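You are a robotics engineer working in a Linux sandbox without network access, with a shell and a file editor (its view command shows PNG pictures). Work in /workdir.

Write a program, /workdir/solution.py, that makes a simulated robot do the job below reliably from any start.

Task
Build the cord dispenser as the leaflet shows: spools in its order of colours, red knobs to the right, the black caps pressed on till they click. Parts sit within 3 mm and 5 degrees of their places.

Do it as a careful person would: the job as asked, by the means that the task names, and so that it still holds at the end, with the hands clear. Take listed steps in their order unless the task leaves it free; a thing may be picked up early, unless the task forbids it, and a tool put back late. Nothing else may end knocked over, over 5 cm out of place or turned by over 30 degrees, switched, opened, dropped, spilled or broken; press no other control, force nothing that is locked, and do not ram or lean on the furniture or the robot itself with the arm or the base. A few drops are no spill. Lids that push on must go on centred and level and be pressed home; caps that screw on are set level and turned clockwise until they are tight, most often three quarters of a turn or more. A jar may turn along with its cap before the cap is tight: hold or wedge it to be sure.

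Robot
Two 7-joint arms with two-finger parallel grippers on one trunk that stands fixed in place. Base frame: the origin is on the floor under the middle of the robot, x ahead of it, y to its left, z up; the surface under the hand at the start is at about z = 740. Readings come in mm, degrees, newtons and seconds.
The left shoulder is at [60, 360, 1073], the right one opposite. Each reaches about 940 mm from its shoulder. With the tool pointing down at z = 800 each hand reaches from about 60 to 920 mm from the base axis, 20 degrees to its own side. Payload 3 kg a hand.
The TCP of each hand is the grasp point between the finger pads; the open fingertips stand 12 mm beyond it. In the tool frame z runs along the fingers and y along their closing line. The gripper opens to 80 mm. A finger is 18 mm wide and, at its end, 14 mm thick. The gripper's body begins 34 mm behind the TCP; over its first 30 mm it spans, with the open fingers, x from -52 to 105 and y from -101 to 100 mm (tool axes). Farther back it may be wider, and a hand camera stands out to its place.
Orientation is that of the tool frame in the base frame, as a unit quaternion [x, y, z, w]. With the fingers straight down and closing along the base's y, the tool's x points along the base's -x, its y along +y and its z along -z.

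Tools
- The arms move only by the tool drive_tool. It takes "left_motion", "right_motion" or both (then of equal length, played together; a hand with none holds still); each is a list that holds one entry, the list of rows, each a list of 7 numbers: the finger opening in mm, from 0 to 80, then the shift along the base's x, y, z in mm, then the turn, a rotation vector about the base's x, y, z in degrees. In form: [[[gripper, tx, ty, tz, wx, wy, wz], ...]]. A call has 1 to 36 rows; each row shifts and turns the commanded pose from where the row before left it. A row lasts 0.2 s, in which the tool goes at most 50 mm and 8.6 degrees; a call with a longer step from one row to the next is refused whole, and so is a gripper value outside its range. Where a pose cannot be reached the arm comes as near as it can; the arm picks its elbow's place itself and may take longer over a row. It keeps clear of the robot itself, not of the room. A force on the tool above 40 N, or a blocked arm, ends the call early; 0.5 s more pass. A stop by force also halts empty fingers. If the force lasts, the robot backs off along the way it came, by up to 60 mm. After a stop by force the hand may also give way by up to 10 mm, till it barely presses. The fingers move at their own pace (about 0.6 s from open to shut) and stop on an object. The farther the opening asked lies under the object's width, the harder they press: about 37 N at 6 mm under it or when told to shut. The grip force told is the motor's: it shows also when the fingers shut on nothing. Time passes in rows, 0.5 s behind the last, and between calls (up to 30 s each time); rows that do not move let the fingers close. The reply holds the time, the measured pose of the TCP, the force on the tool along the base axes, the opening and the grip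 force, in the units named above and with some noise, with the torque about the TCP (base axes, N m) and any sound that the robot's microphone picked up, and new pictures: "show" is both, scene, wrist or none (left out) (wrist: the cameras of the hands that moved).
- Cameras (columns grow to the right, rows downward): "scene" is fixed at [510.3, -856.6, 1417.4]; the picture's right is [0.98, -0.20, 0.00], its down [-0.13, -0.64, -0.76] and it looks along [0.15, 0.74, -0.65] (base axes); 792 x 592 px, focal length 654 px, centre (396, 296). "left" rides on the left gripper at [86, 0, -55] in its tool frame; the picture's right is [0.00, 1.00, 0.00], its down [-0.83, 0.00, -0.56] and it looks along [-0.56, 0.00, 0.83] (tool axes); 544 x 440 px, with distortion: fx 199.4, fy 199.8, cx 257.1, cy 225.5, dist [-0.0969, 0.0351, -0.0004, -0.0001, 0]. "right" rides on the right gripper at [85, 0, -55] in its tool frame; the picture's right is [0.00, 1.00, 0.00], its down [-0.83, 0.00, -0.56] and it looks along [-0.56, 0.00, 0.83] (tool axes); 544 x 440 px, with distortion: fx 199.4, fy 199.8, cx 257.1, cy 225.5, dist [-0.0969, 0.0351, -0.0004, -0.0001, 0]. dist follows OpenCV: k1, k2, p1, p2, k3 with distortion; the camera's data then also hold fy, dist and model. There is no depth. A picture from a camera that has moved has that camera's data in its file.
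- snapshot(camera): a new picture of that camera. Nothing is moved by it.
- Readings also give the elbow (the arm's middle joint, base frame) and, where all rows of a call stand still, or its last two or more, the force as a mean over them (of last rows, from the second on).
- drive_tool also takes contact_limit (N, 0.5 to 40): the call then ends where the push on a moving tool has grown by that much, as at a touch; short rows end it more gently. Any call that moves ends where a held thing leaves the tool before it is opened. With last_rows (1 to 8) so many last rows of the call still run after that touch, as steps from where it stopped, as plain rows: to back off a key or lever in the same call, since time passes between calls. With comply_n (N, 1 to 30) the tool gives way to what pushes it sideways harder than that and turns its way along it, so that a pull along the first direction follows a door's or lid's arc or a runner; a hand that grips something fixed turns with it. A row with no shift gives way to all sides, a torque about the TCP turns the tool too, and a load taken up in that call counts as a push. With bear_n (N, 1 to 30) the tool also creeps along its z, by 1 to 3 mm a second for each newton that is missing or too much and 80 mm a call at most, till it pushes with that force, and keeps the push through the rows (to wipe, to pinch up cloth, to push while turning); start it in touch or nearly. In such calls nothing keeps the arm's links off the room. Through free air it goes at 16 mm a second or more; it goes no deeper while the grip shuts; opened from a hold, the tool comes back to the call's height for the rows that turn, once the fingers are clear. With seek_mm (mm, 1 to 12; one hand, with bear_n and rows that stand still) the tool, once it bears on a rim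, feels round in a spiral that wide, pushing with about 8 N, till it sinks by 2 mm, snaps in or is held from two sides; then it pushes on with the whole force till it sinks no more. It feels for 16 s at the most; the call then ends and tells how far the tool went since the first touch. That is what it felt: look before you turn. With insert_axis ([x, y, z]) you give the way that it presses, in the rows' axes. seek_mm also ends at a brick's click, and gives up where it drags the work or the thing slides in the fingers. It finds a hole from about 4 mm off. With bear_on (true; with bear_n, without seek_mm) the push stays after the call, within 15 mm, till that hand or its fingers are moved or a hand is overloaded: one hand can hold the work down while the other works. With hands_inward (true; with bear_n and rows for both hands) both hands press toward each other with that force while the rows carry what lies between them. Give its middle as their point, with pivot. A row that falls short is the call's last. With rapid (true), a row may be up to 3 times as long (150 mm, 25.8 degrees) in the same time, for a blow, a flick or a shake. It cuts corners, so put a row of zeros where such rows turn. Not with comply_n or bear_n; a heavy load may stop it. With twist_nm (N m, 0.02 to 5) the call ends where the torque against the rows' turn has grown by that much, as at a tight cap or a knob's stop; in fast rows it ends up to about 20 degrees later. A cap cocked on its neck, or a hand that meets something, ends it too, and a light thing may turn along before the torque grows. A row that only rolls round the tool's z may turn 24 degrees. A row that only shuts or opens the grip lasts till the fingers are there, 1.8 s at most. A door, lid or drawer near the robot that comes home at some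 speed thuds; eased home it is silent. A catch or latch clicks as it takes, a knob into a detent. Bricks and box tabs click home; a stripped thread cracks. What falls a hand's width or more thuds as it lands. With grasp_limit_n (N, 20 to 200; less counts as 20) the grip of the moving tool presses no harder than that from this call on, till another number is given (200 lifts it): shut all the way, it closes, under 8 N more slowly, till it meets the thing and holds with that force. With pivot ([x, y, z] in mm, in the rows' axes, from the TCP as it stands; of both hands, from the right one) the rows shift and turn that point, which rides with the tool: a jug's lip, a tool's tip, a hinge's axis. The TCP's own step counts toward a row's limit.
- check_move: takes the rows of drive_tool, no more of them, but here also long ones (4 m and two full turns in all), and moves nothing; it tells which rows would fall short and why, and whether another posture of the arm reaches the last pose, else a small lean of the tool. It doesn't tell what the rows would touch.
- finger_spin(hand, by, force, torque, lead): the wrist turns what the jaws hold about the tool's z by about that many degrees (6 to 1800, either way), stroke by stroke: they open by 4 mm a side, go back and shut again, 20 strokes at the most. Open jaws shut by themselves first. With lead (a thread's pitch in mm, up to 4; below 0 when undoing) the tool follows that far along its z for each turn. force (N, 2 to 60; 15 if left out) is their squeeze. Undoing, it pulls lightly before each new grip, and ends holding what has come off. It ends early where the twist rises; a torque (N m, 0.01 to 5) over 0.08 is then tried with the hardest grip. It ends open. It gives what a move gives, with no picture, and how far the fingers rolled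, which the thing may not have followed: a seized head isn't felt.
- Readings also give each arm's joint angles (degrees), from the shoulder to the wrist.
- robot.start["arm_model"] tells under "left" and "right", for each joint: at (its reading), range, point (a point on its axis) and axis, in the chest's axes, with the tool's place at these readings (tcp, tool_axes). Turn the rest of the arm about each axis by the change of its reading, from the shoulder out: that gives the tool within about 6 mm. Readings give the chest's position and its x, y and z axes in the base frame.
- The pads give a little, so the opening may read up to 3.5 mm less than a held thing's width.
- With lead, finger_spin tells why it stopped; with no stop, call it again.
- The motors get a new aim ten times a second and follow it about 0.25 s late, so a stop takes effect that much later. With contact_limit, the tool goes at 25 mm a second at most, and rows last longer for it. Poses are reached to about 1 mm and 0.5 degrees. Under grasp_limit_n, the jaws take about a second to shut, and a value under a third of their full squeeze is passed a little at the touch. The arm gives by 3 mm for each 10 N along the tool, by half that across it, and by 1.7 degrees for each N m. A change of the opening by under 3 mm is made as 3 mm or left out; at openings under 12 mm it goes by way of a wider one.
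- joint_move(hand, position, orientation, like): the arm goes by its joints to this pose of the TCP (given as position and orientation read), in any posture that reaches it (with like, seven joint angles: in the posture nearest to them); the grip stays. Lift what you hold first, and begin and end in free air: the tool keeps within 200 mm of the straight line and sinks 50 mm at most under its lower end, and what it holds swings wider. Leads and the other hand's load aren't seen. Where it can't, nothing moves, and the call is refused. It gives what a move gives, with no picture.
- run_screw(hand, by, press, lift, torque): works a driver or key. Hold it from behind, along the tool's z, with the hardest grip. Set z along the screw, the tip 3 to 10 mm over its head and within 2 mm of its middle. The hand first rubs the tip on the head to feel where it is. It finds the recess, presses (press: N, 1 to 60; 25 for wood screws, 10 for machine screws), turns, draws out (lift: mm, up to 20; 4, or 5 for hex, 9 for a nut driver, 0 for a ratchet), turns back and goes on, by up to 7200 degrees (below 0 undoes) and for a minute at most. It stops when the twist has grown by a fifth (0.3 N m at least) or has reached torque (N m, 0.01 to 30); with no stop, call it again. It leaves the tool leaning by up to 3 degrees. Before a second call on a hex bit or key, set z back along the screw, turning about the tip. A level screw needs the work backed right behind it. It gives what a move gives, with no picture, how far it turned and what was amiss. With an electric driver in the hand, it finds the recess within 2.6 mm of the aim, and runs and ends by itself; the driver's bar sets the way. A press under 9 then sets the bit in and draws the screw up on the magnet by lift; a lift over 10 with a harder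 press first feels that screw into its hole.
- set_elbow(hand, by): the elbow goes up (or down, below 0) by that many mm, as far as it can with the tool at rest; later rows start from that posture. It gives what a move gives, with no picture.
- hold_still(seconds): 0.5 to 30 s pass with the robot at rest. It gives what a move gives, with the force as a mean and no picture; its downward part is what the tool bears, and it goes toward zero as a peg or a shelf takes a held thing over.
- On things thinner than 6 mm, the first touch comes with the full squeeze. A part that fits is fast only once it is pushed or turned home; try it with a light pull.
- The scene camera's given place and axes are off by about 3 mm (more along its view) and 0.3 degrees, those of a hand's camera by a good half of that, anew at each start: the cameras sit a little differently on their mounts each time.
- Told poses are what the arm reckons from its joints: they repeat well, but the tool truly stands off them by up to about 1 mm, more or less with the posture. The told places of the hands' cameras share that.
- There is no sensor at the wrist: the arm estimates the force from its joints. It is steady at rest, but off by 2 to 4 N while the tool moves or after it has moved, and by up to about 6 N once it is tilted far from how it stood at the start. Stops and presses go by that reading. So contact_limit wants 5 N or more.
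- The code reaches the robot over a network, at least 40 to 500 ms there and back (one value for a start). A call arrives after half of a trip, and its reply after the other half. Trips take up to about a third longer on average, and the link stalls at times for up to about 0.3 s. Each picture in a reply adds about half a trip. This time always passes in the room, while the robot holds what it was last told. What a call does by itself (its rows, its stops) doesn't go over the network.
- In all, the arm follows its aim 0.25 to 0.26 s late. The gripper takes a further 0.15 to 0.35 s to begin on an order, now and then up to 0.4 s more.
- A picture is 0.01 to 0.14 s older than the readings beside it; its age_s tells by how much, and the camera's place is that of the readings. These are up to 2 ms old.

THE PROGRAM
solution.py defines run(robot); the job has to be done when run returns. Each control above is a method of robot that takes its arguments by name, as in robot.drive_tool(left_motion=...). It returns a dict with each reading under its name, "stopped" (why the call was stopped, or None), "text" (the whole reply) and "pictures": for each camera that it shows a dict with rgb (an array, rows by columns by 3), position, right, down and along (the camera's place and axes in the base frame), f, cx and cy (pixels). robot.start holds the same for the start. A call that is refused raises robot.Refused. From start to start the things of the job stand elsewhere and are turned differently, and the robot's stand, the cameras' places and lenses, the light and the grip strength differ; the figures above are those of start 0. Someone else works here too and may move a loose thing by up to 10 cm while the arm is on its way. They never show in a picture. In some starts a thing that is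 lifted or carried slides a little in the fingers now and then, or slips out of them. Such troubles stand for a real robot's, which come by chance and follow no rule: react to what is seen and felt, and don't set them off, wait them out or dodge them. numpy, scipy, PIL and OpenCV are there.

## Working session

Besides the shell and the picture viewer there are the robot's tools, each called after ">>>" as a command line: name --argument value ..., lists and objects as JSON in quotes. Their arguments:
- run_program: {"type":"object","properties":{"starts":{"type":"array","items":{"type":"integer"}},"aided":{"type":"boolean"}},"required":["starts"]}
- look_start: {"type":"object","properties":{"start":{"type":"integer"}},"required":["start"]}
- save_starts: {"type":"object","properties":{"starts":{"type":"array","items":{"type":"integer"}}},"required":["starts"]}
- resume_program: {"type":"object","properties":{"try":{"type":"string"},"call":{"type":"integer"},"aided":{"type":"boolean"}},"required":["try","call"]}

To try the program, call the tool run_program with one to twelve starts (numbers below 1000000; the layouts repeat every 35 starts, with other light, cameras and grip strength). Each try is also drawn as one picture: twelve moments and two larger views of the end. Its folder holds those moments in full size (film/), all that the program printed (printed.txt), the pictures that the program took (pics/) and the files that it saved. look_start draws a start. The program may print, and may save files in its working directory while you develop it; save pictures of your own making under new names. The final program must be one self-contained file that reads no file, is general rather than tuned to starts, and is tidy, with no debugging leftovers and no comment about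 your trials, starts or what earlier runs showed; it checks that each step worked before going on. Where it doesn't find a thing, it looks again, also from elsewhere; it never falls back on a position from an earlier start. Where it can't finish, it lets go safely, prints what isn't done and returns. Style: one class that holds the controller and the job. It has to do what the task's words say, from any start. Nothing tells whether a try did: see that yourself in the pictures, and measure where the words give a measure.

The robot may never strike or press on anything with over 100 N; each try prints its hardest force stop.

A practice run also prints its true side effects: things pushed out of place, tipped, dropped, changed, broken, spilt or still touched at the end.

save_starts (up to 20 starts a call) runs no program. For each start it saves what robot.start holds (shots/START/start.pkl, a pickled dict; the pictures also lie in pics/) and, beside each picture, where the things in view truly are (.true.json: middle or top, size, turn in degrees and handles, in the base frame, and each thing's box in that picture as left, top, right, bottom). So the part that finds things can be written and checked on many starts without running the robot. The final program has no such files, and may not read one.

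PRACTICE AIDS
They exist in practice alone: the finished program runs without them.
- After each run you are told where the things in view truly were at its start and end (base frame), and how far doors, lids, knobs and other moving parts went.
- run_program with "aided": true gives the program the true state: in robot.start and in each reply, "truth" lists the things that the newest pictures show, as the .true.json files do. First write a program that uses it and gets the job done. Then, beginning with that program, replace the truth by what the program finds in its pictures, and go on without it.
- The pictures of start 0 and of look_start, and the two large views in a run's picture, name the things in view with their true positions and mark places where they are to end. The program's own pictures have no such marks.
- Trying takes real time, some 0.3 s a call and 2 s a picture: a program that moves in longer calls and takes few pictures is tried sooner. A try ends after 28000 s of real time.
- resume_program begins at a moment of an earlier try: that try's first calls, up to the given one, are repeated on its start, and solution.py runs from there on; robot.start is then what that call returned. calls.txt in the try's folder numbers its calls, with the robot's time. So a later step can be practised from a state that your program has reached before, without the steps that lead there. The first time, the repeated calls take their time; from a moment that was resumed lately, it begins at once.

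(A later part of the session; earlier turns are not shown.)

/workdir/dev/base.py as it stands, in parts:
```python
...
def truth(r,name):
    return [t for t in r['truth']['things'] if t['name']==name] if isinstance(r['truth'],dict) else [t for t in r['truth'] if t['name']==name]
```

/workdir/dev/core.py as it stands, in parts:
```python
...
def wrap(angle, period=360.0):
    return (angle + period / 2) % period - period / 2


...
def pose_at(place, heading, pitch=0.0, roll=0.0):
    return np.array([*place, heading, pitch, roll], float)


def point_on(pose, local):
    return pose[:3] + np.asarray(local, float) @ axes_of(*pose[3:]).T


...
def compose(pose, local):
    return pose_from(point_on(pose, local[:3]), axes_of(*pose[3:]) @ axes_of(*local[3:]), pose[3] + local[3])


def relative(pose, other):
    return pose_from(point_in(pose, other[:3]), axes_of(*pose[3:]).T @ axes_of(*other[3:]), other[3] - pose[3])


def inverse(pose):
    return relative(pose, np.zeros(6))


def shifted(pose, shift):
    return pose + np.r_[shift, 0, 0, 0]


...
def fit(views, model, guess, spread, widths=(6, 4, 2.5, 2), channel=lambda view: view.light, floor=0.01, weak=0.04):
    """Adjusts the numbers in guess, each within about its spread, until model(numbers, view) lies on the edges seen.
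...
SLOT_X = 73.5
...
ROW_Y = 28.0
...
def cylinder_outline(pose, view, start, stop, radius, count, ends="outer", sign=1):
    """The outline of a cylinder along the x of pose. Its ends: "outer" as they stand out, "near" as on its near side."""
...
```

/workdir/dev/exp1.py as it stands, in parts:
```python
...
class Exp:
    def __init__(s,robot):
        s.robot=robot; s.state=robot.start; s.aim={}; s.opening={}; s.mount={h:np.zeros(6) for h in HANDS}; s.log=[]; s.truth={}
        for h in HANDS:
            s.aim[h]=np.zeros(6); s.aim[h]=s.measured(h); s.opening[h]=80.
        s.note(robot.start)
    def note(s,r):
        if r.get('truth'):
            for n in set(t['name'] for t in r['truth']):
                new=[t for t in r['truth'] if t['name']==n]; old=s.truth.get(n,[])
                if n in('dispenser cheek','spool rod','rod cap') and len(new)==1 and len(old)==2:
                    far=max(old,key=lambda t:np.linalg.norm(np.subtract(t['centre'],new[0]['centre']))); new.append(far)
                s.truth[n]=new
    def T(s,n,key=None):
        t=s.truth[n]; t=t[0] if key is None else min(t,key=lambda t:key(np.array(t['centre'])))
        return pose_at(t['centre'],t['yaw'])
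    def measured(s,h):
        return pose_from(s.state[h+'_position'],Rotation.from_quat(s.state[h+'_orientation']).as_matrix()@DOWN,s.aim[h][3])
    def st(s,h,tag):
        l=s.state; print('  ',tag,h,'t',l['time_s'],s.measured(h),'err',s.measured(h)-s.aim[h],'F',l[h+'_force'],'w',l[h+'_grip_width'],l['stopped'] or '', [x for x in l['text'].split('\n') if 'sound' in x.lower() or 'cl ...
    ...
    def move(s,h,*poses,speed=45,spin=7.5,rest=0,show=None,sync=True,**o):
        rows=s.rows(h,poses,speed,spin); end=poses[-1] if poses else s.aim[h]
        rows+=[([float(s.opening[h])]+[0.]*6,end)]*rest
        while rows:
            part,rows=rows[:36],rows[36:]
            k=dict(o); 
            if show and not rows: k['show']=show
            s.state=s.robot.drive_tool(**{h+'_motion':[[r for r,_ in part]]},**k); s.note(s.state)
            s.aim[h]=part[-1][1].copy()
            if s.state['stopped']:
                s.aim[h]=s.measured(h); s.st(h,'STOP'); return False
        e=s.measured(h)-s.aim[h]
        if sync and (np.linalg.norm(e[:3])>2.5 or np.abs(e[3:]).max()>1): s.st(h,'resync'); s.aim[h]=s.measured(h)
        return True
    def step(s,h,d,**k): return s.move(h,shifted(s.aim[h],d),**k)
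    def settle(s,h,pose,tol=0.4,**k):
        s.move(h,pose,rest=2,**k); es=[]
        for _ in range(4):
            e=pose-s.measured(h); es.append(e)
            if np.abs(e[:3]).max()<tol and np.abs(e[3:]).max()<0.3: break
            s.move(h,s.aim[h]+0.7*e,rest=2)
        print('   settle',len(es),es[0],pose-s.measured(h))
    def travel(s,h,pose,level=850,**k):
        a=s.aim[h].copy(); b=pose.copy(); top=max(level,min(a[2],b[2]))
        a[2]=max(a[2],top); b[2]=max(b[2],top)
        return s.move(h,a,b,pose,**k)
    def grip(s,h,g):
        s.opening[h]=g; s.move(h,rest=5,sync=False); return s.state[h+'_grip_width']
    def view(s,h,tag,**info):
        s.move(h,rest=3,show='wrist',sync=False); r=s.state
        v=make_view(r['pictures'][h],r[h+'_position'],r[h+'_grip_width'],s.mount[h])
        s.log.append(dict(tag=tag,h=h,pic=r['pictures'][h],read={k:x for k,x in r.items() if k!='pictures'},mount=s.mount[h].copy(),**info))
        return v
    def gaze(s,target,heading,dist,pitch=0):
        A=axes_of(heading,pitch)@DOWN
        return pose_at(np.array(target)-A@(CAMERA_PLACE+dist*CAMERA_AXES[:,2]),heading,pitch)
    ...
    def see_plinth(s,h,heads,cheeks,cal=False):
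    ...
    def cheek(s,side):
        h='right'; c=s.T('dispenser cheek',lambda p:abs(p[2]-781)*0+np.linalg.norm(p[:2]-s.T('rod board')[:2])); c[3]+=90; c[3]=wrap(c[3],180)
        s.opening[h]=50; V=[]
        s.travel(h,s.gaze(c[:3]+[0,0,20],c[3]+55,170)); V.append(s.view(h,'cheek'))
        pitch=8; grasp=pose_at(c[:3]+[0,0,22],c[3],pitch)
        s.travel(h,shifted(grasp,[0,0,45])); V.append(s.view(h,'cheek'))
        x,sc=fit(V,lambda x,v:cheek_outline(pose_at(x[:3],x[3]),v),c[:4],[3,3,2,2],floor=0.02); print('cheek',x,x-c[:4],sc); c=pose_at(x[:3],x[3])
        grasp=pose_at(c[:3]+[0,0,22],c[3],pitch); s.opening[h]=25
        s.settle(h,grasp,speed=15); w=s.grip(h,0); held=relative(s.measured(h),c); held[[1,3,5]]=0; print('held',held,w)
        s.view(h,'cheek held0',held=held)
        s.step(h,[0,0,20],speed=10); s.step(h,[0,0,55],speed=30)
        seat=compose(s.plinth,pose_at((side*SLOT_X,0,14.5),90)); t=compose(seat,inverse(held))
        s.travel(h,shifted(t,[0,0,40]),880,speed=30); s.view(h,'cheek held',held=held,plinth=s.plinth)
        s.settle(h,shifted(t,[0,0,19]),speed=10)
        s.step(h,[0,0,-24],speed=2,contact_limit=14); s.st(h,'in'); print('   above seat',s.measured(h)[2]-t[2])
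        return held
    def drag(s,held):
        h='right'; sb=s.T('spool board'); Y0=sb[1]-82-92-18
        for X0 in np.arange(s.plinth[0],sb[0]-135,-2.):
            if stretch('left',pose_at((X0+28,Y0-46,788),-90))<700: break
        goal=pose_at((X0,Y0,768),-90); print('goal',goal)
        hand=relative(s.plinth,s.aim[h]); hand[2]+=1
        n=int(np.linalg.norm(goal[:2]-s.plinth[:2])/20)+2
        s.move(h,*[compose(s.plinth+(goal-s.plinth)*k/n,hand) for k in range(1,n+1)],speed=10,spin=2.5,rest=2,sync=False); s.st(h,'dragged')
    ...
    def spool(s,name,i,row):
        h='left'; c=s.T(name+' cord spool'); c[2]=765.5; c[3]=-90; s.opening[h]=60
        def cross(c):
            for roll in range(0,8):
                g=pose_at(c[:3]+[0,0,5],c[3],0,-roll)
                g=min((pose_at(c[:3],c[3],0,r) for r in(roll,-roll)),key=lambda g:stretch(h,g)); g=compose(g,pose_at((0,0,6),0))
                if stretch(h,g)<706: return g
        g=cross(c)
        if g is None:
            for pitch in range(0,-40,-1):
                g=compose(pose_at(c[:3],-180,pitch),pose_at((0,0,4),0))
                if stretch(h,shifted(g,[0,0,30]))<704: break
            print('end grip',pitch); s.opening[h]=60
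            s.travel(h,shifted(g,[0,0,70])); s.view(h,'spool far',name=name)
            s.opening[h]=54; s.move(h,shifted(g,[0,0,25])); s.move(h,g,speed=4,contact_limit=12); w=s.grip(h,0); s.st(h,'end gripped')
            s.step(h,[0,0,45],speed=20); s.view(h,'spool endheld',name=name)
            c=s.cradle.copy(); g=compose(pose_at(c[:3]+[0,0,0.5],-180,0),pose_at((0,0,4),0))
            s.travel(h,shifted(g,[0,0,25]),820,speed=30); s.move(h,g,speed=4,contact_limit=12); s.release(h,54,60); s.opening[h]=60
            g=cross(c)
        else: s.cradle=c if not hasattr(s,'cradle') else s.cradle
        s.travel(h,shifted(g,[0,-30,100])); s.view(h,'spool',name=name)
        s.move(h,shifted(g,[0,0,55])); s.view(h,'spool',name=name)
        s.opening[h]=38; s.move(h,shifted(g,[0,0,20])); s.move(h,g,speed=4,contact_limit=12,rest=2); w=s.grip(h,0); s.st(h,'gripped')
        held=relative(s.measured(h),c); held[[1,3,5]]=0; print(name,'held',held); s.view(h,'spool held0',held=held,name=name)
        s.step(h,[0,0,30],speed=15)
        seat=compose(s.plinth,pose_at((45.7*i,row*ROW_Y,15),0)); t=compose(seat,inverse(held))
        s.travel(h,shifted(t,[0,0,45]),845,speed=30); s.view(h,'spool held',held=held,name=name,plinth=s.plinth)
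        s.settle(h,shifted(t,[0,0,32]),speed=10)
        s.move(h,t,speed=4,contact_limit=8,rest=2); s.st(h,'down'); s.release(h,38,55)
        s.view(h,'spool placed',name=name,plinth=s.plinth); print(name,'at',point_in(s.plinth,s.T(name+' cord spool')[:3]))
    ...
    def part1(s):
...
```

View /workdir/runs/010_start0/film.png

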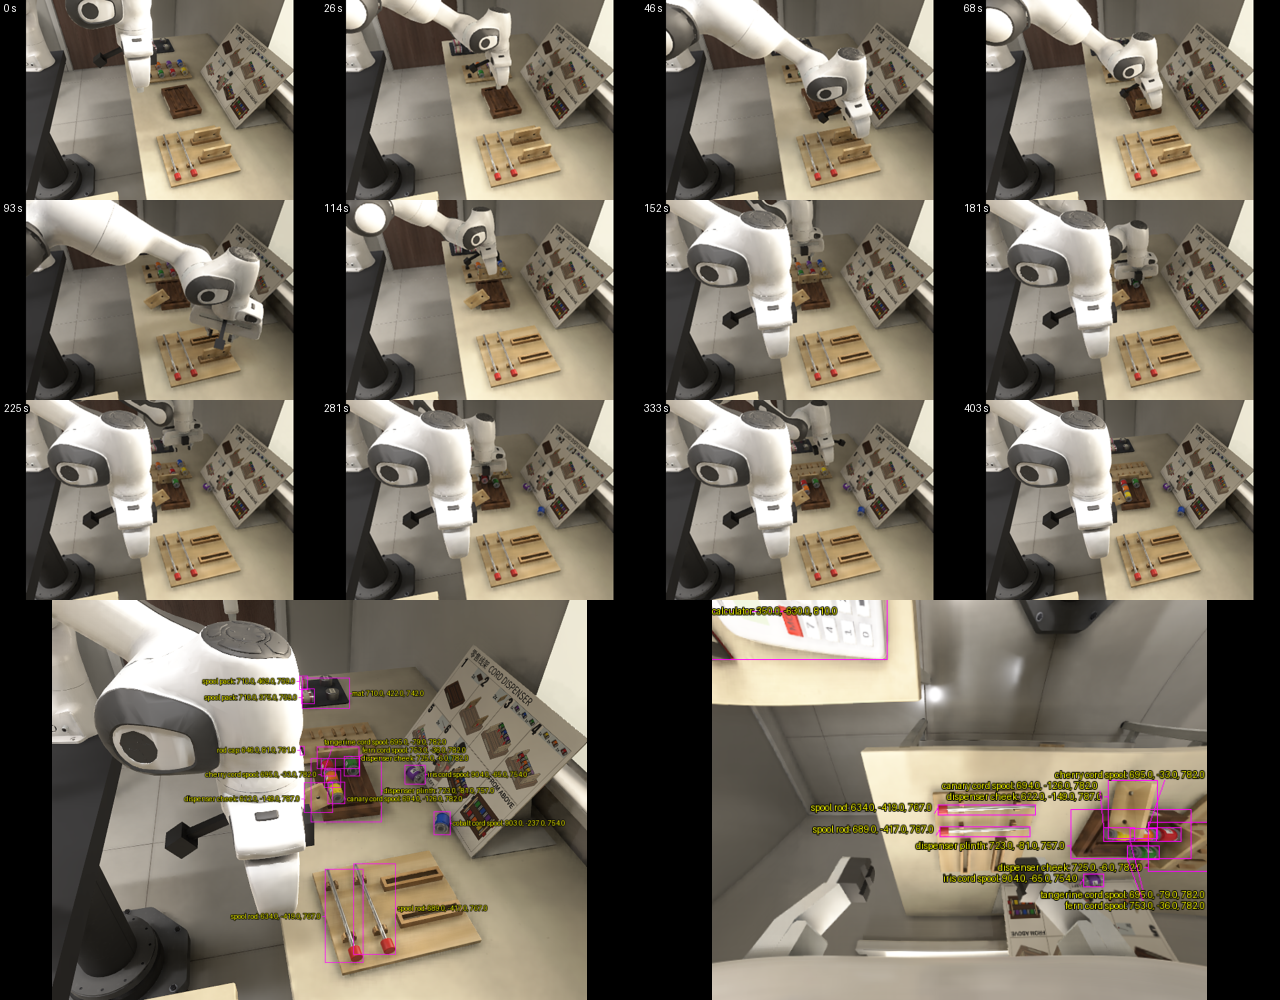

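```bash
cd /workdir; awk '$2>62 && $2<78' runs/010_start0/calls.txt; cat > solution.py <<'E'
import sys,pickle,traceback
sys.path.insert(0,'/workdir/dev')
from exp1 import *
def run(robot):
    s=Exp(robot); h='right'; s.opening[h]=0; p0=s.aim[h].copy(); s.st(h,'start')
    for off in [(0,0),(1.5,0),(-3,0),(0,2),(2.5,-2.5),(-1,0)]:
        s.move(h,shifted(p0,[*off,0]),rest=1,speed=10)
        t0=s.state['time_s']
        s.state=robot.drive_tool(right_motion=[[[0,0,0,0,0,0,0]]*5],bear_n=20,seek_mm=4,insert_axis=[0,0,-1])
        print(off,round(s.state['time_s']-t0,1),s.measured(h)-p0,s.state['right_force'],s.state['stopped']); print('    ',[l for l in s.state['text'].split('\n') if not l.startswith(('left','right','chest','time'))])
        s.aim[h]=s.measured(h); s.move(h,pose_at([*s.aim[h][:2],p0[2]],*s.aim[h][3:]),speed=5,rest=1); s.st(h,'up')
    s.view(h,'x'); print(s.T('dispenser plinth'))
E
```

```text
29 62.4 s drive_tool
30 63.9 s drive_tool
31 66.0 s drive_tool
32 67.6 s drive_tool
33 69.1 s drive_tool
34 70.7 s drive_tool
35 73.2 s drive_tool
36 77.3 s drive_tool
```

>>> resume_program --try "010_start0" --call 34 --aided true

```text
start 0: the program ran to its end; ended at 158 s after 19 calls; force stops 0; side effects: cd cheek1 is still touched; picture: runs/011_start0/film.png
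truly, at the start (base frame, mm): dispenser plinth middle [749.0, -135.0, 757.0], turned -86.0 degrees; dispenser cheek middle [783.0, -372.0, 781.0], turned -87.0 degrees; dispenser cheek middle [786.0, -452.0, 781.0], turned -87.0 degrees; cherry cord spool middle [767.0, 80.0, 765.0], turned 0.0 degrees; tangerine cord spool middle [705.0, 160.0, 765.0], turned 0.0 degrees; canary cord spool middle [829.0, 80.0, 765.0], turned 0.0 degrees; fern cord spool middle [705.0, 80.0, 765.0], turned 0.0 degrees; cobalt cord spool middle [829.0, 160.0, 765.0], turned 0.0 degrees; iris cord spool middle [767.0, 160.0, 765.0], turned 0.0 degrees; spool rod middle [634.0, -419.0, 767.0], turned -177.0 degrees; spool rod middle [689.0, -417.0, 767.0], turned -177.0 degrees; rod cap middle [644.0, 160.0, 761.0], turned 180.0 degrees; rod cap middle [644.0, 80.0, 761.0], turned 180.0 degrees; spool board middle [740.0, 120.0, 749.0], turned -90.0 degrees; rod board middle [730.0, -414.0, 753.0], turned -87.0 degrees; spool pack middle [622.0, 375.0, 759.0], turned -95.0 degrees
truly, at the end (base frame, mm): dispenser plinth middle [754.0, -140.0, 757.0], turned -86.0 degrees; dispenser cheek middle [758.0, -215.0, 802.0], turned -86.0 degrees; dispenser cheek middle [786.0, -452.0, 781.0], turned -87.0 degrees; cherry cord spool middle [767.0, 80.0, 765.0], turned 0.0 degrees; tangerine cord spool middle [705.0, 160.0, 765.0], turned 0.0 degrees; canary cord spool middle [829.0, 80.0, 765.0], turned 0.0 degrees; fern cord spool middle [705.0, 80.0, 765.0], turned 0.0 degrees; cobalt cord spool middle [829.0, 160.0, 765.0], turned 0.0 degrees; iris cord spool middle [767.0, 160.0, 765.0], turned 0.0 degrees; spool rod middle [634.0, -419.0, 767.0], turned -177.0 degrees; spool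 rod middle [689.0, -417.0, 767.0], turned -177.0 degrees; rod cap middle [644.0, 160.0, 761.0], turned 180.0 degrees; rod cap middle [644.0, 80.0, 761.0], turned 180.0 degrees; rod board middle [730.0, -414.0, 753.0], turned -87.0 degrees; spool pack middle [622.0, 375.0, 759.0], turned -95.0 degrees; spool pack middle [622.0, 469.0, 759.0], turned -86.0 degrees
one']
   up right t 78.5 [ 755.   -209.5   823.5     3.45    8.26   -0.02] err [ 0.2  -0.2  -0.5  -0.11  0.11  0.  ] F [0.6, -0.8, -1.0] w 8.9  
(1.5, 0) 17.8 [  2.     3.7  -13.5    0.2    0.44  -0.38] [-2.0, -5.2, 5.7] None
     ['the right tool went since the first touch: [-0.5, 3.8, -9.0]']
   resync right t 99.3 [ 758.4  -201.9   821.1     4.61    7.7     0.15] err [ 0.6   3.1  -2.9  -0.08 -0.44  0.48] F [0.6, -1.2, -1.4] w 8.9  
   up right t 99.3 [ 758.4  -201.9   821.1     4.61    7.7     0.15] err [0. 0. 0. 0. 0. 0.] F [0.6, -1.2, -1.4] w 8.9  
(-3, 0) 18.3 [ -1.7    1.7  -15.1    0.59   0.24   0.29] [-0.4, 6.5, 6.8] None
     ['the right tool went since the first touch: [2.0, 1.0, -1.1]']
   resync right t 120.9 [ 753.7  -210.5   820.6     5.05    7.68   -0.11] err [-0.4  -3.5  -3.4  -0.03 -0.25 -0.45] F [0.3, 0.1, -1.1] w 8.9  
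   up right t 120.9 [ 753.7  -210.5   820.6     5.05    7.68   -0.11] err [0. 0. 0. 0. 0. 0.] F [0.3, 0.1, -1.1] w 8.9  
(0, 2) 3.7 [ -0.3    0.5  -14.9    0.46   0.46  -0.05] [0.1, -1.0, 3.1] stopped in row 5 (right hand): it sank and bears again, or is held from two sides; the commanded pose is now the measured one
     ['the right tool went since the first touch: [-0.8, -0.6, -15.1]', 'stopped in row 5 (right hand): it sank and bears again, or is held from two sides; the commanded pose is now the measured one']
   up right t 127.6 [ 756.2  -208.3   823.8     4.83    8.04    0.12] err [ 0.7  -0.1  -0.2  -0.11 -0.11  0.13] F [0.5, -0.6, -1.9] w 8.9  
(2.5, -2.5) 3.8 [  3.2   -0.5  -14.8    0.31   0.9   -0.52] [1.0, 0.3, 1.7] stopped in row 5 (right hand): it sank and bears again, or is held from two sides; the commanded pose is now the measured one
     ['the right tool went since the first touch: [-0.1, 1.1, -14.7]', 'stopped in row 5 (right hand): it sank and bears again, or is held from two sides; the commanded pose is now the measured one']
   up right t 134.4 [ 759.5  -209.4   823.9     4.79    8.59   -0.48] err [ 0.5 -0.2 -0.1  0.   0.   0. ] F [-0.5, -0.5, -1.4] w 8.9  
(-1, 0) 18.5 [  0.    -2.9  -16.5   -0.65   0.25   0.5 ] [1.1, 4.9, 7.8] None
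     ['the right tool went since the first touch: [0.5, -2.7, -1.2]']
   resync right t 156.2 [ 755.3  -215.5   819.7     3.9     7.69   -0.03] err [-0.5  -3.9  -4.3   0.08 -0.25 -0.57] F [0.5, -0.4, -0.8] w 8.9  
   up right t 156.2 [ 755.3  -215.5   819.7     3.9     7.69   -0.03] err [0. 0. 0. 0. 0. 0.] F [0.5, -0.4, -0.8] w 8.9  
[ 754. -140.  757.  -86.    0.    0.]
```

```bash
cd /workdir; head -4 runs/011_start0/printed.txt | cut -c1-300; cat > solution.py <<'E'
import sys,pickle,traceback
sys.path.insert(0,'/workdir/dev')
from exp1 import *
def run(robot):
    s=Exp(robot); h='right'; s.opening[h]=0; p0=s.aim[h].copy(); s.st(h,'start')
    for off in [(0,0),(-1,0),(-1,1)]:
        s.move(h,shifted(p0,[*off,0]),rest=1,speed=10,sync=False); print('off',off)
        for k in range(9):
            s.step(h,[0,0,-3],speed=1.5,rest=3,sync=False); m=s.measured(h)
            print('  ',k,m-p0,s.state['right_force'],s.state['right_moment'],s.state['stopped'] or '')
            if abs(s.state['right_force'][2])>24: break
        s.move(h,shifted(p0,[*off,0]),speed=5,rest=1,sync=False); s.st(h,'up')
    s.view(h,'x'); print(s.T('dispenser plinth'))
E
```

```text
   start right t 70.7 [ 755.8  -208.7   824.      4.48    7.69    0.04] err [0. 0. 0. 0. 0. 0.] F [0.7, -2.0, 1.4] w 8.9  
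(0, 0) 4.4 [ -1.    -0.6  -20.3   -0.92   0.46  -0.07] [-1.4, 0.7, 2.9] stopped in row 5 (right hand): it sank and bears again, or is held from two sides; the commanded pose is now the measured one
     ['the right tool went since the first touch: [-1.2, -0.9, -15.0]', 'stopped in row 5 (right hand): it sank and bears again, or is held from two sides; the commanded pose is now the measured one']
   up right t 78.5 [ 755.   -209.5   823.5     3.45    8.26   -0.02] err [ 0.2  -0.2  -0.5  -0.11  0.11  0.  ] F [0.6, -0.8, -1.0] w 8.9  
```

>>> resume_program --try "010_start0" --call 34 --aided true

```text
start 0: the program ran to its end; ended at 136 s after 34 calls; force stops 0; side effects: cd cheek1 is still touched; picture: runs/012_start0/film.png
truly, at the start (base frame, mm): dispenser plinth middle [749.0, -135.0, 757.0], turned -86.0 degrees; dispenser cheek middle [783.0, -372.0, 781.0], turned -87.0 degrees; dispenser cheek middle [786.0, -452.0, 781.0], turned -87.0 degrees; cherry cord spool middle [767.0, 80.0, 765.0], turned 0.0 degrees; tangerine cord spool middle [705.0, 160.0, 765.0], turned 0.0 degrees; canary cord spool middle [829.0, 80.0, 765.0], turned 0.0 degrees; fern cord spool middle [705.0, 80.0, 765.0], turned 0.0 degrees; cobalt cord spool middle [829.0, 160.0, 765.0], turned 0.0 degrees; iris cord spool middle [767.0, 160.0, 765.0], turned 0.0 degrees; spool rod middle [634.0, -419.0, 767.0], turned -177.0 degrees; spool rod middle [689.0, -417.0, 767.0], turned -177.0 degrees; rod cap middle [644.0, 160.0, 761.0], turned 180.0 degrees; rod cap middle [644.0, 80.0, 761.0], turned 180.0 degrees; spool board middle [740.0, 120.0, 749.0], turned -90.0 degrees; rod board middle [730.0, -414.0, 753.0], turned -87.0 degrees; spool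 pack middle [622.0, 375.0, 759.0], turned -95.0 degrees
truly, at the end (base frame, mm): dispenser plinth middle [748.0, -133.0, 757.0], turned -86.0 degrees; dispenser cheek middle [754.0, -208.0, 803.0], turned -86.0 degrees; dispenser cheek middle [786.0, -452.0, 781.0], turned -87.0 degrees; cherry cord spool middle [767.0, 80.0, 765.0], turned 0.0 degrees; tangerine cord spool middle [705.0, 160.0, 765.0], turned 0.0 degrees; canary cord spool middle [829.0, 80.0, 765.0], turned 0.0 degrees; fern cord spool middle [705.0, 80.0, 765.0], turned 0.0 degrees; cobalt cord spool middle [829.0, 160.0, 765.0], turned 0.0 degrees; iris cord spool middle [767.0, 160.0, 765.0], turned 0.0 degrees; spool rod middle [634.0, -419.0, 767.0], turned -177.0 degrees; spool rod middle [689.0, -417.0, 767.0], turned -177.0 degrees; rod cap middle [644.0, 160.0, 761.0], turned 180.0 degrees; rod cap middle [644.0, 80.0, 761.0], turned 180.0 degrees; rod board middle [730.0, -414.0, 753.0], turned -87.0 degrees; spool pack middle [622.0, 375.0, 759.0], turned -95.0 degrees; spool pack middle [622.0, 469.0, 759.0], turned -86.0 degrees
[-5.8, -2.7, 12.2] [0.01, -0.22, 0.12] 
   4 [ -0.3    0.4  -15.5   -0.12   0.22  -0.12] [0.1, -0.4, -0.3] [-0.12, -0.05, -0.09] 
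   5 [ -0.2    0.1  -18.1   -0.11   0.23  -0.  ] [0.2, -1.3, 0.4] [0.04, -0.06, -0.05] 
   6 [ -0.2    0.2  -20.    -0.12   0.22  -0.12] [0.2, -1.3, 2.9] [0.03, -0.09, -0.04] 
   7 [  0.     0.3  -20.1   -0.12   0.45  -0.12] [-0.4, -1.6, 6.9] [0.02, -0.17, -0.06] 
   8 [  0.1    0.3  -20.1   -0.01   0.8   -0.15] [-6.3, -1.5, 14.0] [-0.07, -0.28, -0.16] 
   up right t 91.7 [ 755.3  -208.3   824.1     4.48    7.92    0.03] err [-0.5   0.4   0.1  -0.    0.23 -0.01] F [0.0, -0.6, -1.6] w 8.9  
off (-1, 0)
   0 [-1.2   0.2  -2.9  -0.    0.23 -0.01] [0.2, -0.3, 0.9] [0.0, 0.02, 0.04] 
   1 [-0.9   0.2  -5.5  -0.12  0.22 -0.12] [1.2, -1.2, 1.4] [-0.05, 0.09, -0.04] 
   2 [-0.5   0.3  -9.3  -0.12  0.22 -0.12] [0.8, -0.6, 1.0] [-0.04, 0.14, 0.03] 
   3 [ -1.     0.2  -12.2   -0.11   0.23  -0.  ] [0.7, -0.2, 0.3] [0.05, 0.13, 0.04] 
   4 [ -0.6    0.1  -15.4   -0.11   0.23  -0.  ] [0.9, -0.5, 0.3] [-0.12, 0.13, 0.17] 
   5 [ -0.5   -0.1  -18.    -0.11   0.23  -0.  ] [0.5, -0.5, 1.8] [-0.15, 0.05, 0.21] 
   6 [ -0.6   -0.1  -19.7   -0.01   0.45  -0.13] [0.0, -0.9, 3.3] [0.03, -0.06, 0.18] 
   7 [ -0.8    0.1  -20.    -0.12   0.57  -0.13] [-5.3, -1.8, 9.8] [0.03, -0.21, 0.09] 
   8 [ -0.7    0.2  -20.1   -0.23   0.69  -0.01] [-7.1, -2.6, 14.9] [-0.02, -0.33, 0.0] 
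   up right t 112.7 [ 754.3  -208.6   823.9     4.37    7.92    0.04] err [-0.5   0.1  -0.1  -0.11  0.23 -0.  ] F [0.5, 0.0, -1.4] w 8.9  
off (-1, 1)
   0 [-0.8   1.3  -2.9  -0.11  0.23 -0.  ] [0.3, 0.0, 0.8] [-0.03, 0.02, 0.02] 
   1 [-0.5   0.9  -5.1  -0.23  0.57 -0.01] [1.0, -1.3, 4.0] [-0.11, -0.21, -0.07] 
   2 [-0.7   0.7  -5.6  -0.12  0.69 -0.02] [-2.5, -1.6, 9.3] [-0.09, -0.27, -0.08] 
   3 [-1.1   0.8  -6.   -0.01  0.8  -0.15] [-4.7, -2.2, 13.3] [-0.11, -0.26, 0.04] 
   4 [-1.7   1.   -6.5  -0.24  1.03 -0.14] [-9.6, -4.2, 18.7] [-0.08, -0.36, -0.06] 
   5 [ -1.4    0.7  -17.8   -0.23   0.23   0.01] [-0.3, 0.5, 0.2] [0.09, -0.12, -0.07] 
   6 [ -1.6    0.8  -20.1   -0.11   0.23  -0.  ] [0.2, -0.4, 2.2] [0.04, -0.2, 0.02] 
   7 [ -1.1    1.1  -20.2   -0.23   0.57  -0.01] [-2.4, -0.6, 7.6] [0.03, -0.43, -0.02] 
   8 [ -0.8    1.3  -20.3   -0.23   0.8   -0.01] [-3.0, -0.5, 14.4] [-0.19, 0.33, -0.01] 
   up right t 133.7 [ 754.5  -207.5   823.5     4.38    7.92    0.16] err [-0.3   0.2  -0.5  -0.11  0.23  0.11] F [0.5, 0.1, -0.4] w 8.9  
[ 748. -133.  757.  -86.    0.    0.]
```

```bash
cd /workdir; cut -c1-200 runs/012_start0/printed.txt | head -22
```

```text
   start right t 70.7 [ 755.8  -208.7   824.      4.48    7.69    0.04] err [0. 0. 0. 0. 0. 0.] F [0.7, -2.0, 1.4] w 8.9  
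off (0, 0)
   0 [ 0.1  0.4 -2.9  0.   0.   0. ] [-0.2, -0.5, 1.1] [0.03, 0.02, 0.03] 
   1 [ 0.3   0.2  -5.2  -0.    0.23 -0.01] [0.4, -1.7, 2.6] [0.0, -0.03, 0.05] 
   2 [ 0.    0.3  -5.6  -0.01  0.34 -0.13] [-3.7, -2.6, 9.1] [-0.02, -0.01, 0.17] 
   3 [-0.7   0.   -6.   -0.12  0.8  -0.14] [-5.8, -2.7, 12.2] [0.01, -0.22, 0.12] 
   4 [ -0.3    0.4  -15.5   -0.12   0.22  -0.12] [0.1, -0.4, -0.3] [-0.12, -0.05, -0.09] 
   5 [ -0.2    0.1  -18.1   -0.11   0.23  -0.  ] [0.2, -1.3, 0.4] [0.04, -0.06, -0.05] 
   6 [ -0.2    0.2  -20.    -0.12   0.22  -0.12] [0.2, -1.3, 2.9] [0.03, -0.09, -0.04] 
   7 [  0.     0.3  -20.1   -0.12   0.45  -0.12] [-0.4, -1.6, 6.9] [0.02, -0.17, -0.06] 
   8 [  0.1    0.3  -20.1   -0.01   0.8   -0.15] [-6.3, -1.5, 14.0] [-0.07, -0.28, -0.16] 
   up right t 91.7 [ 755.3  -208.3   824.1     4.48    7.92    0.03] err [-0.5   0.4   0.1  -0.    0.23 -0.01] F [0.0, -0.6, -1.6] w 8.9  
off (-1, 0)
   0 [-1.2   0.2  -2.9  -0.    0.23 -0.01] [0.2, -0.3, 0.9] [0.0, 0.02, 0.04] 
   1 [-0.9   0.2  -5.5  -0.12  0.22 -0.12] [1.2, -1.2, 1.4] [-0.05, 0.09, -0.04] 
   2 [-0.5   0.3  -9.3  -0.12  0.22 -0.12] [0.8, -0.6, 1.0] [-0.04, 0.14, 0.03] 
   3 [ -1.     0.2  -12.2   -0.11   0.23  -0.  ] [0.7, -0.2, 0.3] [0.05, 0.13, 0.04] 
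   4 [ -0.6    0.1  -15.4   -0.11   0.23  -0.  ] [0.9, -0.5, 0.3] [-0.12, 0.13, 0.17] 
   5 [ -0.5   -0.1  -18.    -0.11   0.23  -0.  ] [0.5, -0.5, 1.8] [-0.15, 0.05, 0.21] 
   6 [ -0.6   -0.1  -19.7   -0.01   0.45  -0.13] [0.0, -0.9, 3.3] [0.03, -0.06, 0.18] 
   7 [ -0.8    0.1  -20.    -0.12   0.57  -0.13] [-5.3, -1.8, 9.8] [0.03, -0.21, 0.09] 
   8 [ -0.7    0.2  -20.1   -0.23   0.69  -0.01] [-7.1, -2.6, 14.9] [-0.02, -0.33, 0.0] 
```

```bash
cd /workdir; python3 - <<'E'
import re
s=open('dev/exp1.py').read()
s=s.replace("""        s.step(h,[0,0,-24],speed=2,contact_limit=14); s.st(h,'in'); print('   above seat',s.measured(h)[2]-t[2])
""","""        s.move(h,shifted(t,[0,0,9]),speed=2,rest=1,sync=False)
        for r in (1,1.3,1.6,2,2.5):
            left=s.measured(h)[2]-t[2]; print('   left',left,s.state[h+'_force'])
            if left<11: break
            a=s.aim[h].copy(); s.move(h,*[a+[r*np.cos(q),r*np.sin(q),0,0.4*r*np.sin(2*q),0,0] for q in np.arange(8)*np.pi/4],a,rest=1,sync=False)
        else: raise RuntimeError('jam')
        a=s.measured(h); a[2]=t[2]-3; s.move(h,a,speed=3,rest=2,sync=False); s.st(h,'in'); print('   above seat',s.measured(h)[2]-t[2])
        if s.measured(h)[2]-t[2]>1.5: raise RuntimeError('not seated')
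""")
s=s.replace("seat=compose(s.plinth,pose_at((side*SLOT_X,0,14.5),90))","seat=compose(s.plinth,pose_at((side*SLOT_X,0,13.7),90))")
s=s.replace("hand[2]+=1\n","hand[2]+=0.5\n")
s=s.replace("        else: s.cradle=c if not hasattr(s,'cradle') else s.cradle\n","        elif name=='iris': s.cradle=c\n")
s=s.replace("s.note(s.state)\n","s.note(s.state); s.calls+=1\n").replace("s.log=[];","s.log=[]; s.calls=0;")
s+='''
    def mark(s,name):
        pickle.dump({k:v for k,v in s.__dict__.items() if k not in('robot','log','state')},open(f'mark_{name}.pkl','wb')); print('MARK',name,s.calls)
    def load(s,path): s.__dict__.update(pickle.load(open(path,'rb')))
    def hold(s):
        h='left'; top=compose(s.plinth,pose_at((-SLOT_X,0,44.5+12),0,10)); s.opening[h]=0
        s.travel(h,shifted(top,[0,0,12])); s.move(h,shifted(top,[0,0,-6]),speed=3,rest=3,sync=False); s.st(h,'hold')
    def rod_pick(s,k):
        h='right'; t=sorted(s.truth['spool rod'],key=lambda t:t['centre'][0])[k]
        hd=wrap(t['yaw'],180)+90; c=pose_at(t['centre'],hd); c=compose(c,pose_at((-85,0,0),0)); c[2]=766.5; V=[]
        s.opening[h]=50
        s.travel(h,s.gaze(point_on(c,(70,0,0)),hd-90,190)); V.append(s.view(h,'rod'))
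        def grasp(c): return compose(c,pose_at((-7,0,2),-180,-45))
        s.travel(h,shifted(grasp(c),[0,0,50])); V.append(s.view(h,'rod'))
        x,sc=fit(V,lambda x,v:rod_outline(pose_at(x[:3],x[3]),v),c[:4],[3,3,2,1],floor=0.02); print('rod',x,x-c[:4],sc); c=pose_at(x[:3],x[3])
        s.opening[h]=32; s.move(h,shifted(grasp(c),[0,0,20])); s.move(h,grasp(c),speed=4,contact_limit=12); s.settle(h,grasp(c)); s.grip(h,0); s.st(h,'gripped')
        held=relative(s.measured(h),c); print('held',held); s.held=held
        s.rod_in_hand('rod held0')
        s.step(h,[0,0,40],speed=10); s.rod_in_hand('rod held1')
    def rod_in_hand(s,tag):
        v=s.view('right',tag,held=s.held,plinth=s.plinth)
        x,sc=fit([v],lambda x,v:rod_outline(compose(v.hand,x),v),s.held,[2,1,1,1,2,0],floor=0.02); print(tag,x,'tip',point_on(x,(179,0,0))-point_on(s.held,(179,0,0)),sc); return v,x
    def rod_front(s,row):
        h='right'; s.hole=compose(s.plinth,pose_at((SLOT_X+4.5,row*ROW_Y,14.3),180))
        t=compose(compose(s.hole,pose_at((-179-18,0,0),0)),inverse(s.held)); t[3]=wrap(t[3]); print('front',t)
        s.travel(h,t,820,speed=20); s.settle(h,t); v,x=s.rod_in_hand('rod front')
    def part2(s):
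        s.mark('spools'); s.see_plinth('right',(90,40),[1,-1]); s.rod_pick(1); s.hold(); s.rod_front(1); s.mark('front')
def rod_outline(pose,view):
    return np.vstack([cylinder_outline(pose,view,-9,9,10,8,'outer',0),cylinder_outline(pose,view,14,179,3.5,30,'none',0),
        cylinder_outline(pose,view,170,179,3.5,3,'outer',0)[-11:]])
'''
open('dev/exp1.py','w').write(s)
E
cat > solution.py <<'E'
import sys,pickle,traceback
sys.path.insert(0,'/workdir/dev')
from exp1 import *
def run(robot):
    e=Exp(robot)
    try: e.part1(); e.part2()
    except Exception: traceback.print_exc(file=sys.stdout)
    pickle.dump(e.log,open('data.pkl','wb'))
    print(' '*3000)
E
```

```text
(no output)
```

>>> run_program --starts '[0,14]' --aided true

```text
start 0: the program ran to its end; ended at 476 s after 224 calls; force stops 0; side effects: cd cheek2 is still touched; cd rod2 is still touched; picture: runs/013_start0/film.png
truly, at the start (base frame, mm): dispenser plinth middle [749.0, -135.0, 757.0], turned -86.0 degrees; dispenser cheek middle [783.0, -372.0, 781.0], turned -87.0 degrees; dispenser cheek middle [786.0, -452.0, 781.0], turned -87.0 degrees; cherry cord spool middle [767.0, 80.0, 765.0], turned 0.0 degrees; tangerine cord spool middle [705.0, 160.0, 765.0], turned 0.0 degrees; canary cord spool middle [829.0, 80.0, 765.0], turned 0.0 degrees; fern cord spool middle [705.0, 80.0, 765.0], turned 0.0 degrees; cobalt cord spool middle [829.0, 160.0, 765.0], turned 0.0 degrees; iris cord spool middle [767.0, 160.0, 765.0], turned 0.0 degrees; spool rod middle [634.0, -419.0, 767.0], turned -177.0 degrees; spool rod middle [689.0, -417.0, 767.0], turned -177.0 degrees; rod cap middle [644.0, 160.0, 761.0], turned 180.0 degrees; rod cap middle [644.0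, 80.0, 761.0], turned 180.0 degrees; spool board middle [740.0, 120.0, 749.0], turned -90.0 degrees; rod board middle [730.0, -414.0, 753.0], turned -87.0 degrees; spool pack middle [622.0, 375.0, 759.0], turned -95.0 degrees
truly, at the end (base frame, mm): dispenser plinth middle [668.0, -79.0, 757.0], turned -90.0 degrees; dispenser cheek middle [667.0, -154.0, 782.0], turned -90.0 degrees; dispenser cheek middle [668.0, -5.0, 782.0], turned -90.0 degrees; cherry cord spool middle [640.0, -33.0, 782.0], turned 0.0 degrees; tangerine cord spool middle [639.0, -79.0, 782.0], turned 180.0 degrees; canary cord spool middle [640.0, -125.0, 782.0], turned 0.0 degrees; fern cord spool middle [696.0, -33.0, 782.0], turned 0.0 degrees; cobalt cord spool middle [696.0, -79.0, 783.0], turned 0.0 degrees; iris cord spool middle [696.0, -124.0, 783.0], turned 0.0 degrees; spool rod middle [634.0, -419.0, 767.0], turned -177.0 degrees; spool rod middle [695.0, -269.0, 781.0], turned -179.0 degrees; rod cap middle [647.0, 80.0, 761.0], turned 2.0 degrees; rod board middle [730.0, -414.0, 753.0], turned -87.0 degrees; spool board middle [742.0, 120.0, 749.0], turned -90.0 degrees; leaflet middle [1020.0, -125.0, 873.0], turned -90.0 degrees; mat middle [710.0, 422.0, 742.0], turned -90.0 degrees

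start 14: the program ran to its end; ended at 390 s after 219 calls; force stops 0; side effects: cd cheek1 is still touched; cd rod2 is still touched; picture: runs/013_start14/film.png
truly, at the start (base frame, mm): dispenser plinth middle [749.0, -143.0, 757.0], turned -84.0 degrees; dispenser cheek middle [782.0, -355.0, 781.0], turned -85.0 degrees; dispenser cheek middle [789.0, -435.0, 781.0], turned -85.0 degrees; cherry cord spool middle [767.0, 80.0, 765.0], turned 0.0 degrees; tangerine cord spool middle [705.0, 160.0, 765.0], turned 0.0 degrees; canary cord spool middle [829.0, 80.0, 765.0], turned 0.0 degrees; fern cord spool middle [705.0, 80.0, 765.0], turned 0.0 degrees; cobalt cord spool middle [829.0, 160.0, 765.0], turned 0.0 degrees; iris cord spool middle [767.0, 160.0, 765.0], turned 0.0 degrees; spool rod middle [636.0, -409.0, 767.0], turned -175.0 degrees; spool rod middle [691.0, -405.0, 767.0], turned -175.0 degrees; rod cap middle [644.0, 160.0, 761.0], turned 180.0 degrees; rod cap middle [644.0, 80.0, 761.0], turned 180.0 degrees; spool board middle [740.0, 120.0, 749.0], turned -90.0 degrees; rod board middle [731.0, -400.0, 753.0], turned -85.0 degrees; spool pack middle [622.0, 375.0, 759.0], turned -95.0 degrees
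truly, at the end (base frame, mm): dispenser plinth middle [663.0, -76.0, 757.0], turned -90.0 degrees; dispenser cheek middle [663.0, -2.0, 782.0], turned -90.0 degrees; dispenser cheek middle [662.0, -151.0, 782.0], turned -90.0 degrees; cherry cord spool middle [635.0, -31.0, 782.0], turned 0.0 degrees; tangerine cord spool middle [705.0, 117.0, 765.0], turned -6.0 degrees; canary cord spool middle [634.0, -120.0, 782.0], turned 0.0 degrees; fern cord spool middle [691.0, -30.0, 782.0], turned 0.0 degrees; cobalt cord spool middle [691.0, -76.0, 783.0], turned 0.0 degrees; iris cord spool middle [691.0, -122.0, 782.0], turned 0.0 degrees; spool rod middle [636.0, -409.0, 767.0], turned -175.0 degrees; spool rod middle [690.0, -266.0, 783.0], turned 180.0 degrees; rod cap middle [645.0, 160.0, 761.0], turned 1.0 degrees; rod cap middle [644.0, 80.0, 761.0], turned 179.0 degrees; rod board middle [731.0, -400.0, 753.0], turned -85.0 degrees; spool board middle [739.0, 120.0, 749.0], turned -90.0 degrees; leaflet middle [1020.0, -122.0, 873.0], turned -91.0 degrees
```

```bash
cd /workdir; for r in runs/013_start*; do echo $r; grep -v "settle\|gripped\|  open\|  down" $r/printed.txt | cut -c1-170; done
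```

```text
runs/013_start0
pads left [-1.   -3.24 -2.98 -0.01 -0.01  0.02] 0.8928571428571429
pads right [-1.38  1.85  3.08  0.03  0.03  0.07] 0.7857142857142857
plinth right [ 750.4  -135.09  768.12  -85.8    -1.3     1.64    3.11    0.01    0.11    0.07] truth diff [ 1.4  -0.09  0.12  0.2 ] 0.82
cheek [ 783.68 -371.6   780.52    2.74] [ 0.68  0.4  -0.48 -0.26] 0.7446808510638298
held [ -3.25   0.   -21.84   0.    -8.14   0.  ] 8.9
   left 14.39749348280452 [-7.3, -2.0, 12.6]
   left 8.697493482804589 [-0.3, -0.3, -0.4]
   in right t 76.5 [ 757.2  -209.5   803.7     4.49    8.15    0.14] err [ 0.6  -0.3   2.8  -0.    0.11 -0.  ] F [-1.7, -0.6, 6.2] w 8.9  
   above seat -0.20250651719538837
goal [652.4 -72.  768.  -90.    0.    0. ]
   dragged right t 80.6 [ 655.7  -149.9   803.1     0.01    8.26    0.11] err [ 2.55 -3.54  1.82 -0.28  0.22 -0.03] F [4.3, -3.4, 3.8] w 8.9  
plinth right [667.13 -76.25 768.26 -90.11  -1.3    1.64   3.11   0.01   0.11   0.07] truth diff [ 1.13 -0.25  0.26 -0.11] 0.59
cheek [ 787.04 -451.44  780.66    2.78] [ 1.04  0.56 -0.34 -0.22] 0.6142857142857143
held [ -3.18   0.   -21.91   0.    -8.14   0.  ] 8.9
   left 16.00216695935069 [-3.8, -0.2, 12.4]
   left 14.20216695935062 [-6.7, -0.2, 10.0]
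   left 9.102166959350711 [0.8, 0.3, 0.2]
   in right t 138.4 [669.    -4.3  803.8   -0.     8.26   0.  ] err [ 0.5  -0.1   2.7   0.01  0.11  0.11] F [-4.4, 0.6, 8.4] w 8.9  
   above seat -0.29783304064937965
plinth left [667.95 -78.87 768.37 -90.12  -0.88  -3.55  -2.72  -0.15   0.13  -0.06] truth diff [ 0.95  0.13  0.37 -0.12] 0.8
fern held [-0.09  0.   -6.2   0.    0.08  0.  ]
fern at [-45.93  27.95  13.63]
iris held [ 0.23  0.   -7.    0.    0.24  0.  ]
iris at [45.07 28.14 14.63]
cobalt held [-0.38  0.   -6.68  0.    0.16  0.  ]
cobalt at [ 0.07 28.05 14.63]
cherry held [-0.28  0.   -7.2   0.    0.16  0.  ]
cherry at [-45.81 -28.05  13.63]
tangerine held [-0.18  0.   -7.3   0.    0.16  0.  ]
tangerine at [  0.19 -28.95  13.63]
end grip -10
canary held [-0.49  0.   -7.1   0.    0.08  0.  ]
canary at [ 46.19 -27.86  13.63]
plinth left [667.85 -78.73 768.39 -90.13  -0.88  -3.55  -2.72  -0.15   0.13  -0.06] truth diff [ 0.85  0.27  0.39 -0.13] 0.74
MARK spools 196
plinth right [668.58 -78.88 768.47 -90.29  -1.3    1.64   3.11   0.01   0.11   0.07] truth diff [ 1.58  0.12  0.47 -0.29] 0.86
rod [ 693.2  -501.86  768.81   92.44] [-0.25  0.02  2.31 -0.56] 0.6422018348623854
held [ -3.44  -0.17  -6.53 179.81 -44.97  -0.21]
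rod held0 [  1.95  -0.74 -10.8  179.84 -43.83  -0.21] tip [ 2.9  -0.64 -1.72] 0.7209302325581395
rod held1 [ -0.08  -0.79  -9.27 179.88 -43.32  -0.21] tip [-0.24 -0.8   0.97] 0.686046511627907
   resync left t 460.1 [671.2   -4.4  837.9  -89.91   9.74   0.15] err [ 2.25  0.98  0.93  0.39 -0.26  0.15] F [-0.4, -1.8, -1.6] w 0.0  
   hold left t 463.0 [670.4   -5.4  826.6  -90.38   9.98   0.28] err [ 1.45 -0.02  7.63 -0.09 -0.02  0.28] F [-2.1, -0.1, 12.2] w 0.0  
front [ 695.34 -361.07  784.96  -90.01  -44.97   -0.01]
rod front [  0.48  -1.08  -9.32 179.73 -43.15  -0.21] tip [-0.04 -0.75  1.3 ] 0.6395348837209303
MARK front 224
                                                                                                                                                                          
runs/013_start14
pads left [-2.43  0.68  3.42  0.02  0.04  0.11] 1.0
pads right [ 1.38 -0.8  -4.01 -0.05  0.01  0.05] 0.9821428571428571
plinth right [ 748.23 -142.91  767.68  -83.58    1.34   -1.46   -4.03   -0.01    0.3    -0.05] truth diff [-0.77  0.09 -0.32  0.42] 0.83
cheek [ 788.47 -434.95  780.51    5.9 ] [-0.53  0.05 -0.49  0.9 ] 0.7142857142857143
held [ -2.88   0.   -21.8    0.    -7.93   0.  ] 9.1
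   left 14.83771256740556 [-3.4, 1.3, 9.7]
   left 14.537712567405492 [-6.3, 2.8, 10.2]
   left 14.33771256740556 [-4.1, 0.6, 7.1]
   left 8.93771256740547 [1.6, -0.6, -0.7]
   in right t 68.0 [ 756.6  -216.8   803.5     6.21    7.7     0.04] err [ 0.2   0.    3.14 -0.21 -0.21  0.26] F [-0.1, 2.0, 5.0] w 9.1  
   above seat 0.13771256740551507
goal [652.23 -72.   768.   -90.     0.     0.  ]
   dragged right t 71.9 [ 653.6  -149.1   802.8    -0.15    7.91   -0.45] err [ 1.51 -2.76  1.61 -0.15 -0.   -0.23] F [2.6, -1.2, 2.4] w 9.1  
plinth right [662.36 -75.48 767.78 -90.14   1.34  -1.46  -4.03  -0.01   0.3   -0.05] truth diff [-0.64 -0.48 -0.22 -0.14] 0.68
cheek [ 782.02 -354.85  780.02    5.58] [ 0.02  0.15 -0.98  0.58] 0.6857142857142857
held [ -3.35   0.   -21.83   0.    -7.69   0.  ] 9.1
   left 9.442223213629177 [1.3, 3.3, -1.5]
   in right t 114.7 [663.2   -2.2  802.9    0.     7.68   0.  ] err [ 0.2  -0.3   2.34  0.11 -0.11 -0.12] F [1.0, 3.1, 1.0] w 9.1  
   above seat -0.6577767863708459
plinth left [662.42 -76.27 768.26 -89.95  -2.27   0.52   3.67  -0.16   0.11   0.06] truth diff [-0.58 -0.27  0.26  0.05] 0.84
fern held [ 0.69  0.   -7.2   0.   -0.08  0.  ]
fern at [-46.25  28.62  13.74]
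iris held [ 1.2  0.  -7.3  0.  -0.   0. ]
iris at [45.75 28.54 13.74]
cobalt held [ 0.37  0.   -7.29  0.   -0.25  0.  ]
cobalt at [-0.25 28.58 14.74]
cherry held [ 0.02  0.   -7.    0.    0.16  0.  ]
cherry at [-46.3  -27.38  13.74]
tangerine held [-0.4  0.  -6.8  0.  -0.   0. ]
   STOP left t 266.7 [677.5   72.6  845.7  -89.84  -0.16   0.  ] err [0. 0. 0. 0. 0. 0.] F [-0.9, 0.1, -0.5] w 0.0 stopped in row 6 (left hand): the held thing left the t
tangerine at [-193.23   42.76   -3.26]
end grip -10
canary held [ 0.7  0.  -5.2  0.  -0.   0. ]
canary at [ 43.7  -28.46  13.74]
plinth left [662.54 -76.17 768.45 -89.95  -2.27   0.52   3.67  -0.16   0.11   0.06] truth diff [-0.46 -0.17  0.45  0.05] 0.78
MARK spools 194
plinth right [662.01 -76.57 767.86 -89.85   1.34  -1.46  -4.03  -0.01   0.3   -0.05] truth diff [-0.99 -0.57 -0.14  0.15] 0.85
rod [ 698.29 -489.15  766.18   95.14] [-0.12  0.52 -0.32  0.14] 0.6513761467889908
held [ -3.51   0.19  -6.06 179.8  -44.84   0.2 ]
rod held0 [ -0.96  -1.07  -7.9  179.7  -43.91   0.2 ] tip [ 0.51 -1.04  0.23] 0.7674418604651163
rod held1 [ -1.05  -0.88  -7.85 179.8  -43.96   0.2 ] tip [ 0.53 -1.06  0.18] 0.8604651162790697
   hold left t 382.3 [662.1   -2.3  826.2  -89.9    9.66   0.24] err [ 0.28  0.77  7.84 -0.05 -0.34  0.24] F [-6.5, 2.9, 16.8] w 0.0  
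front [ 690.58 -358.25  783.98  -89.84  -44.84    0.28]
rod front [ -2.3   -0.96  -7.08 179.72 -44.52   0.2 ] tip [ 0.5  -0.97 -0.31] 0.8372093023255814
MARK front 219
                                                                                                                                                                          
```

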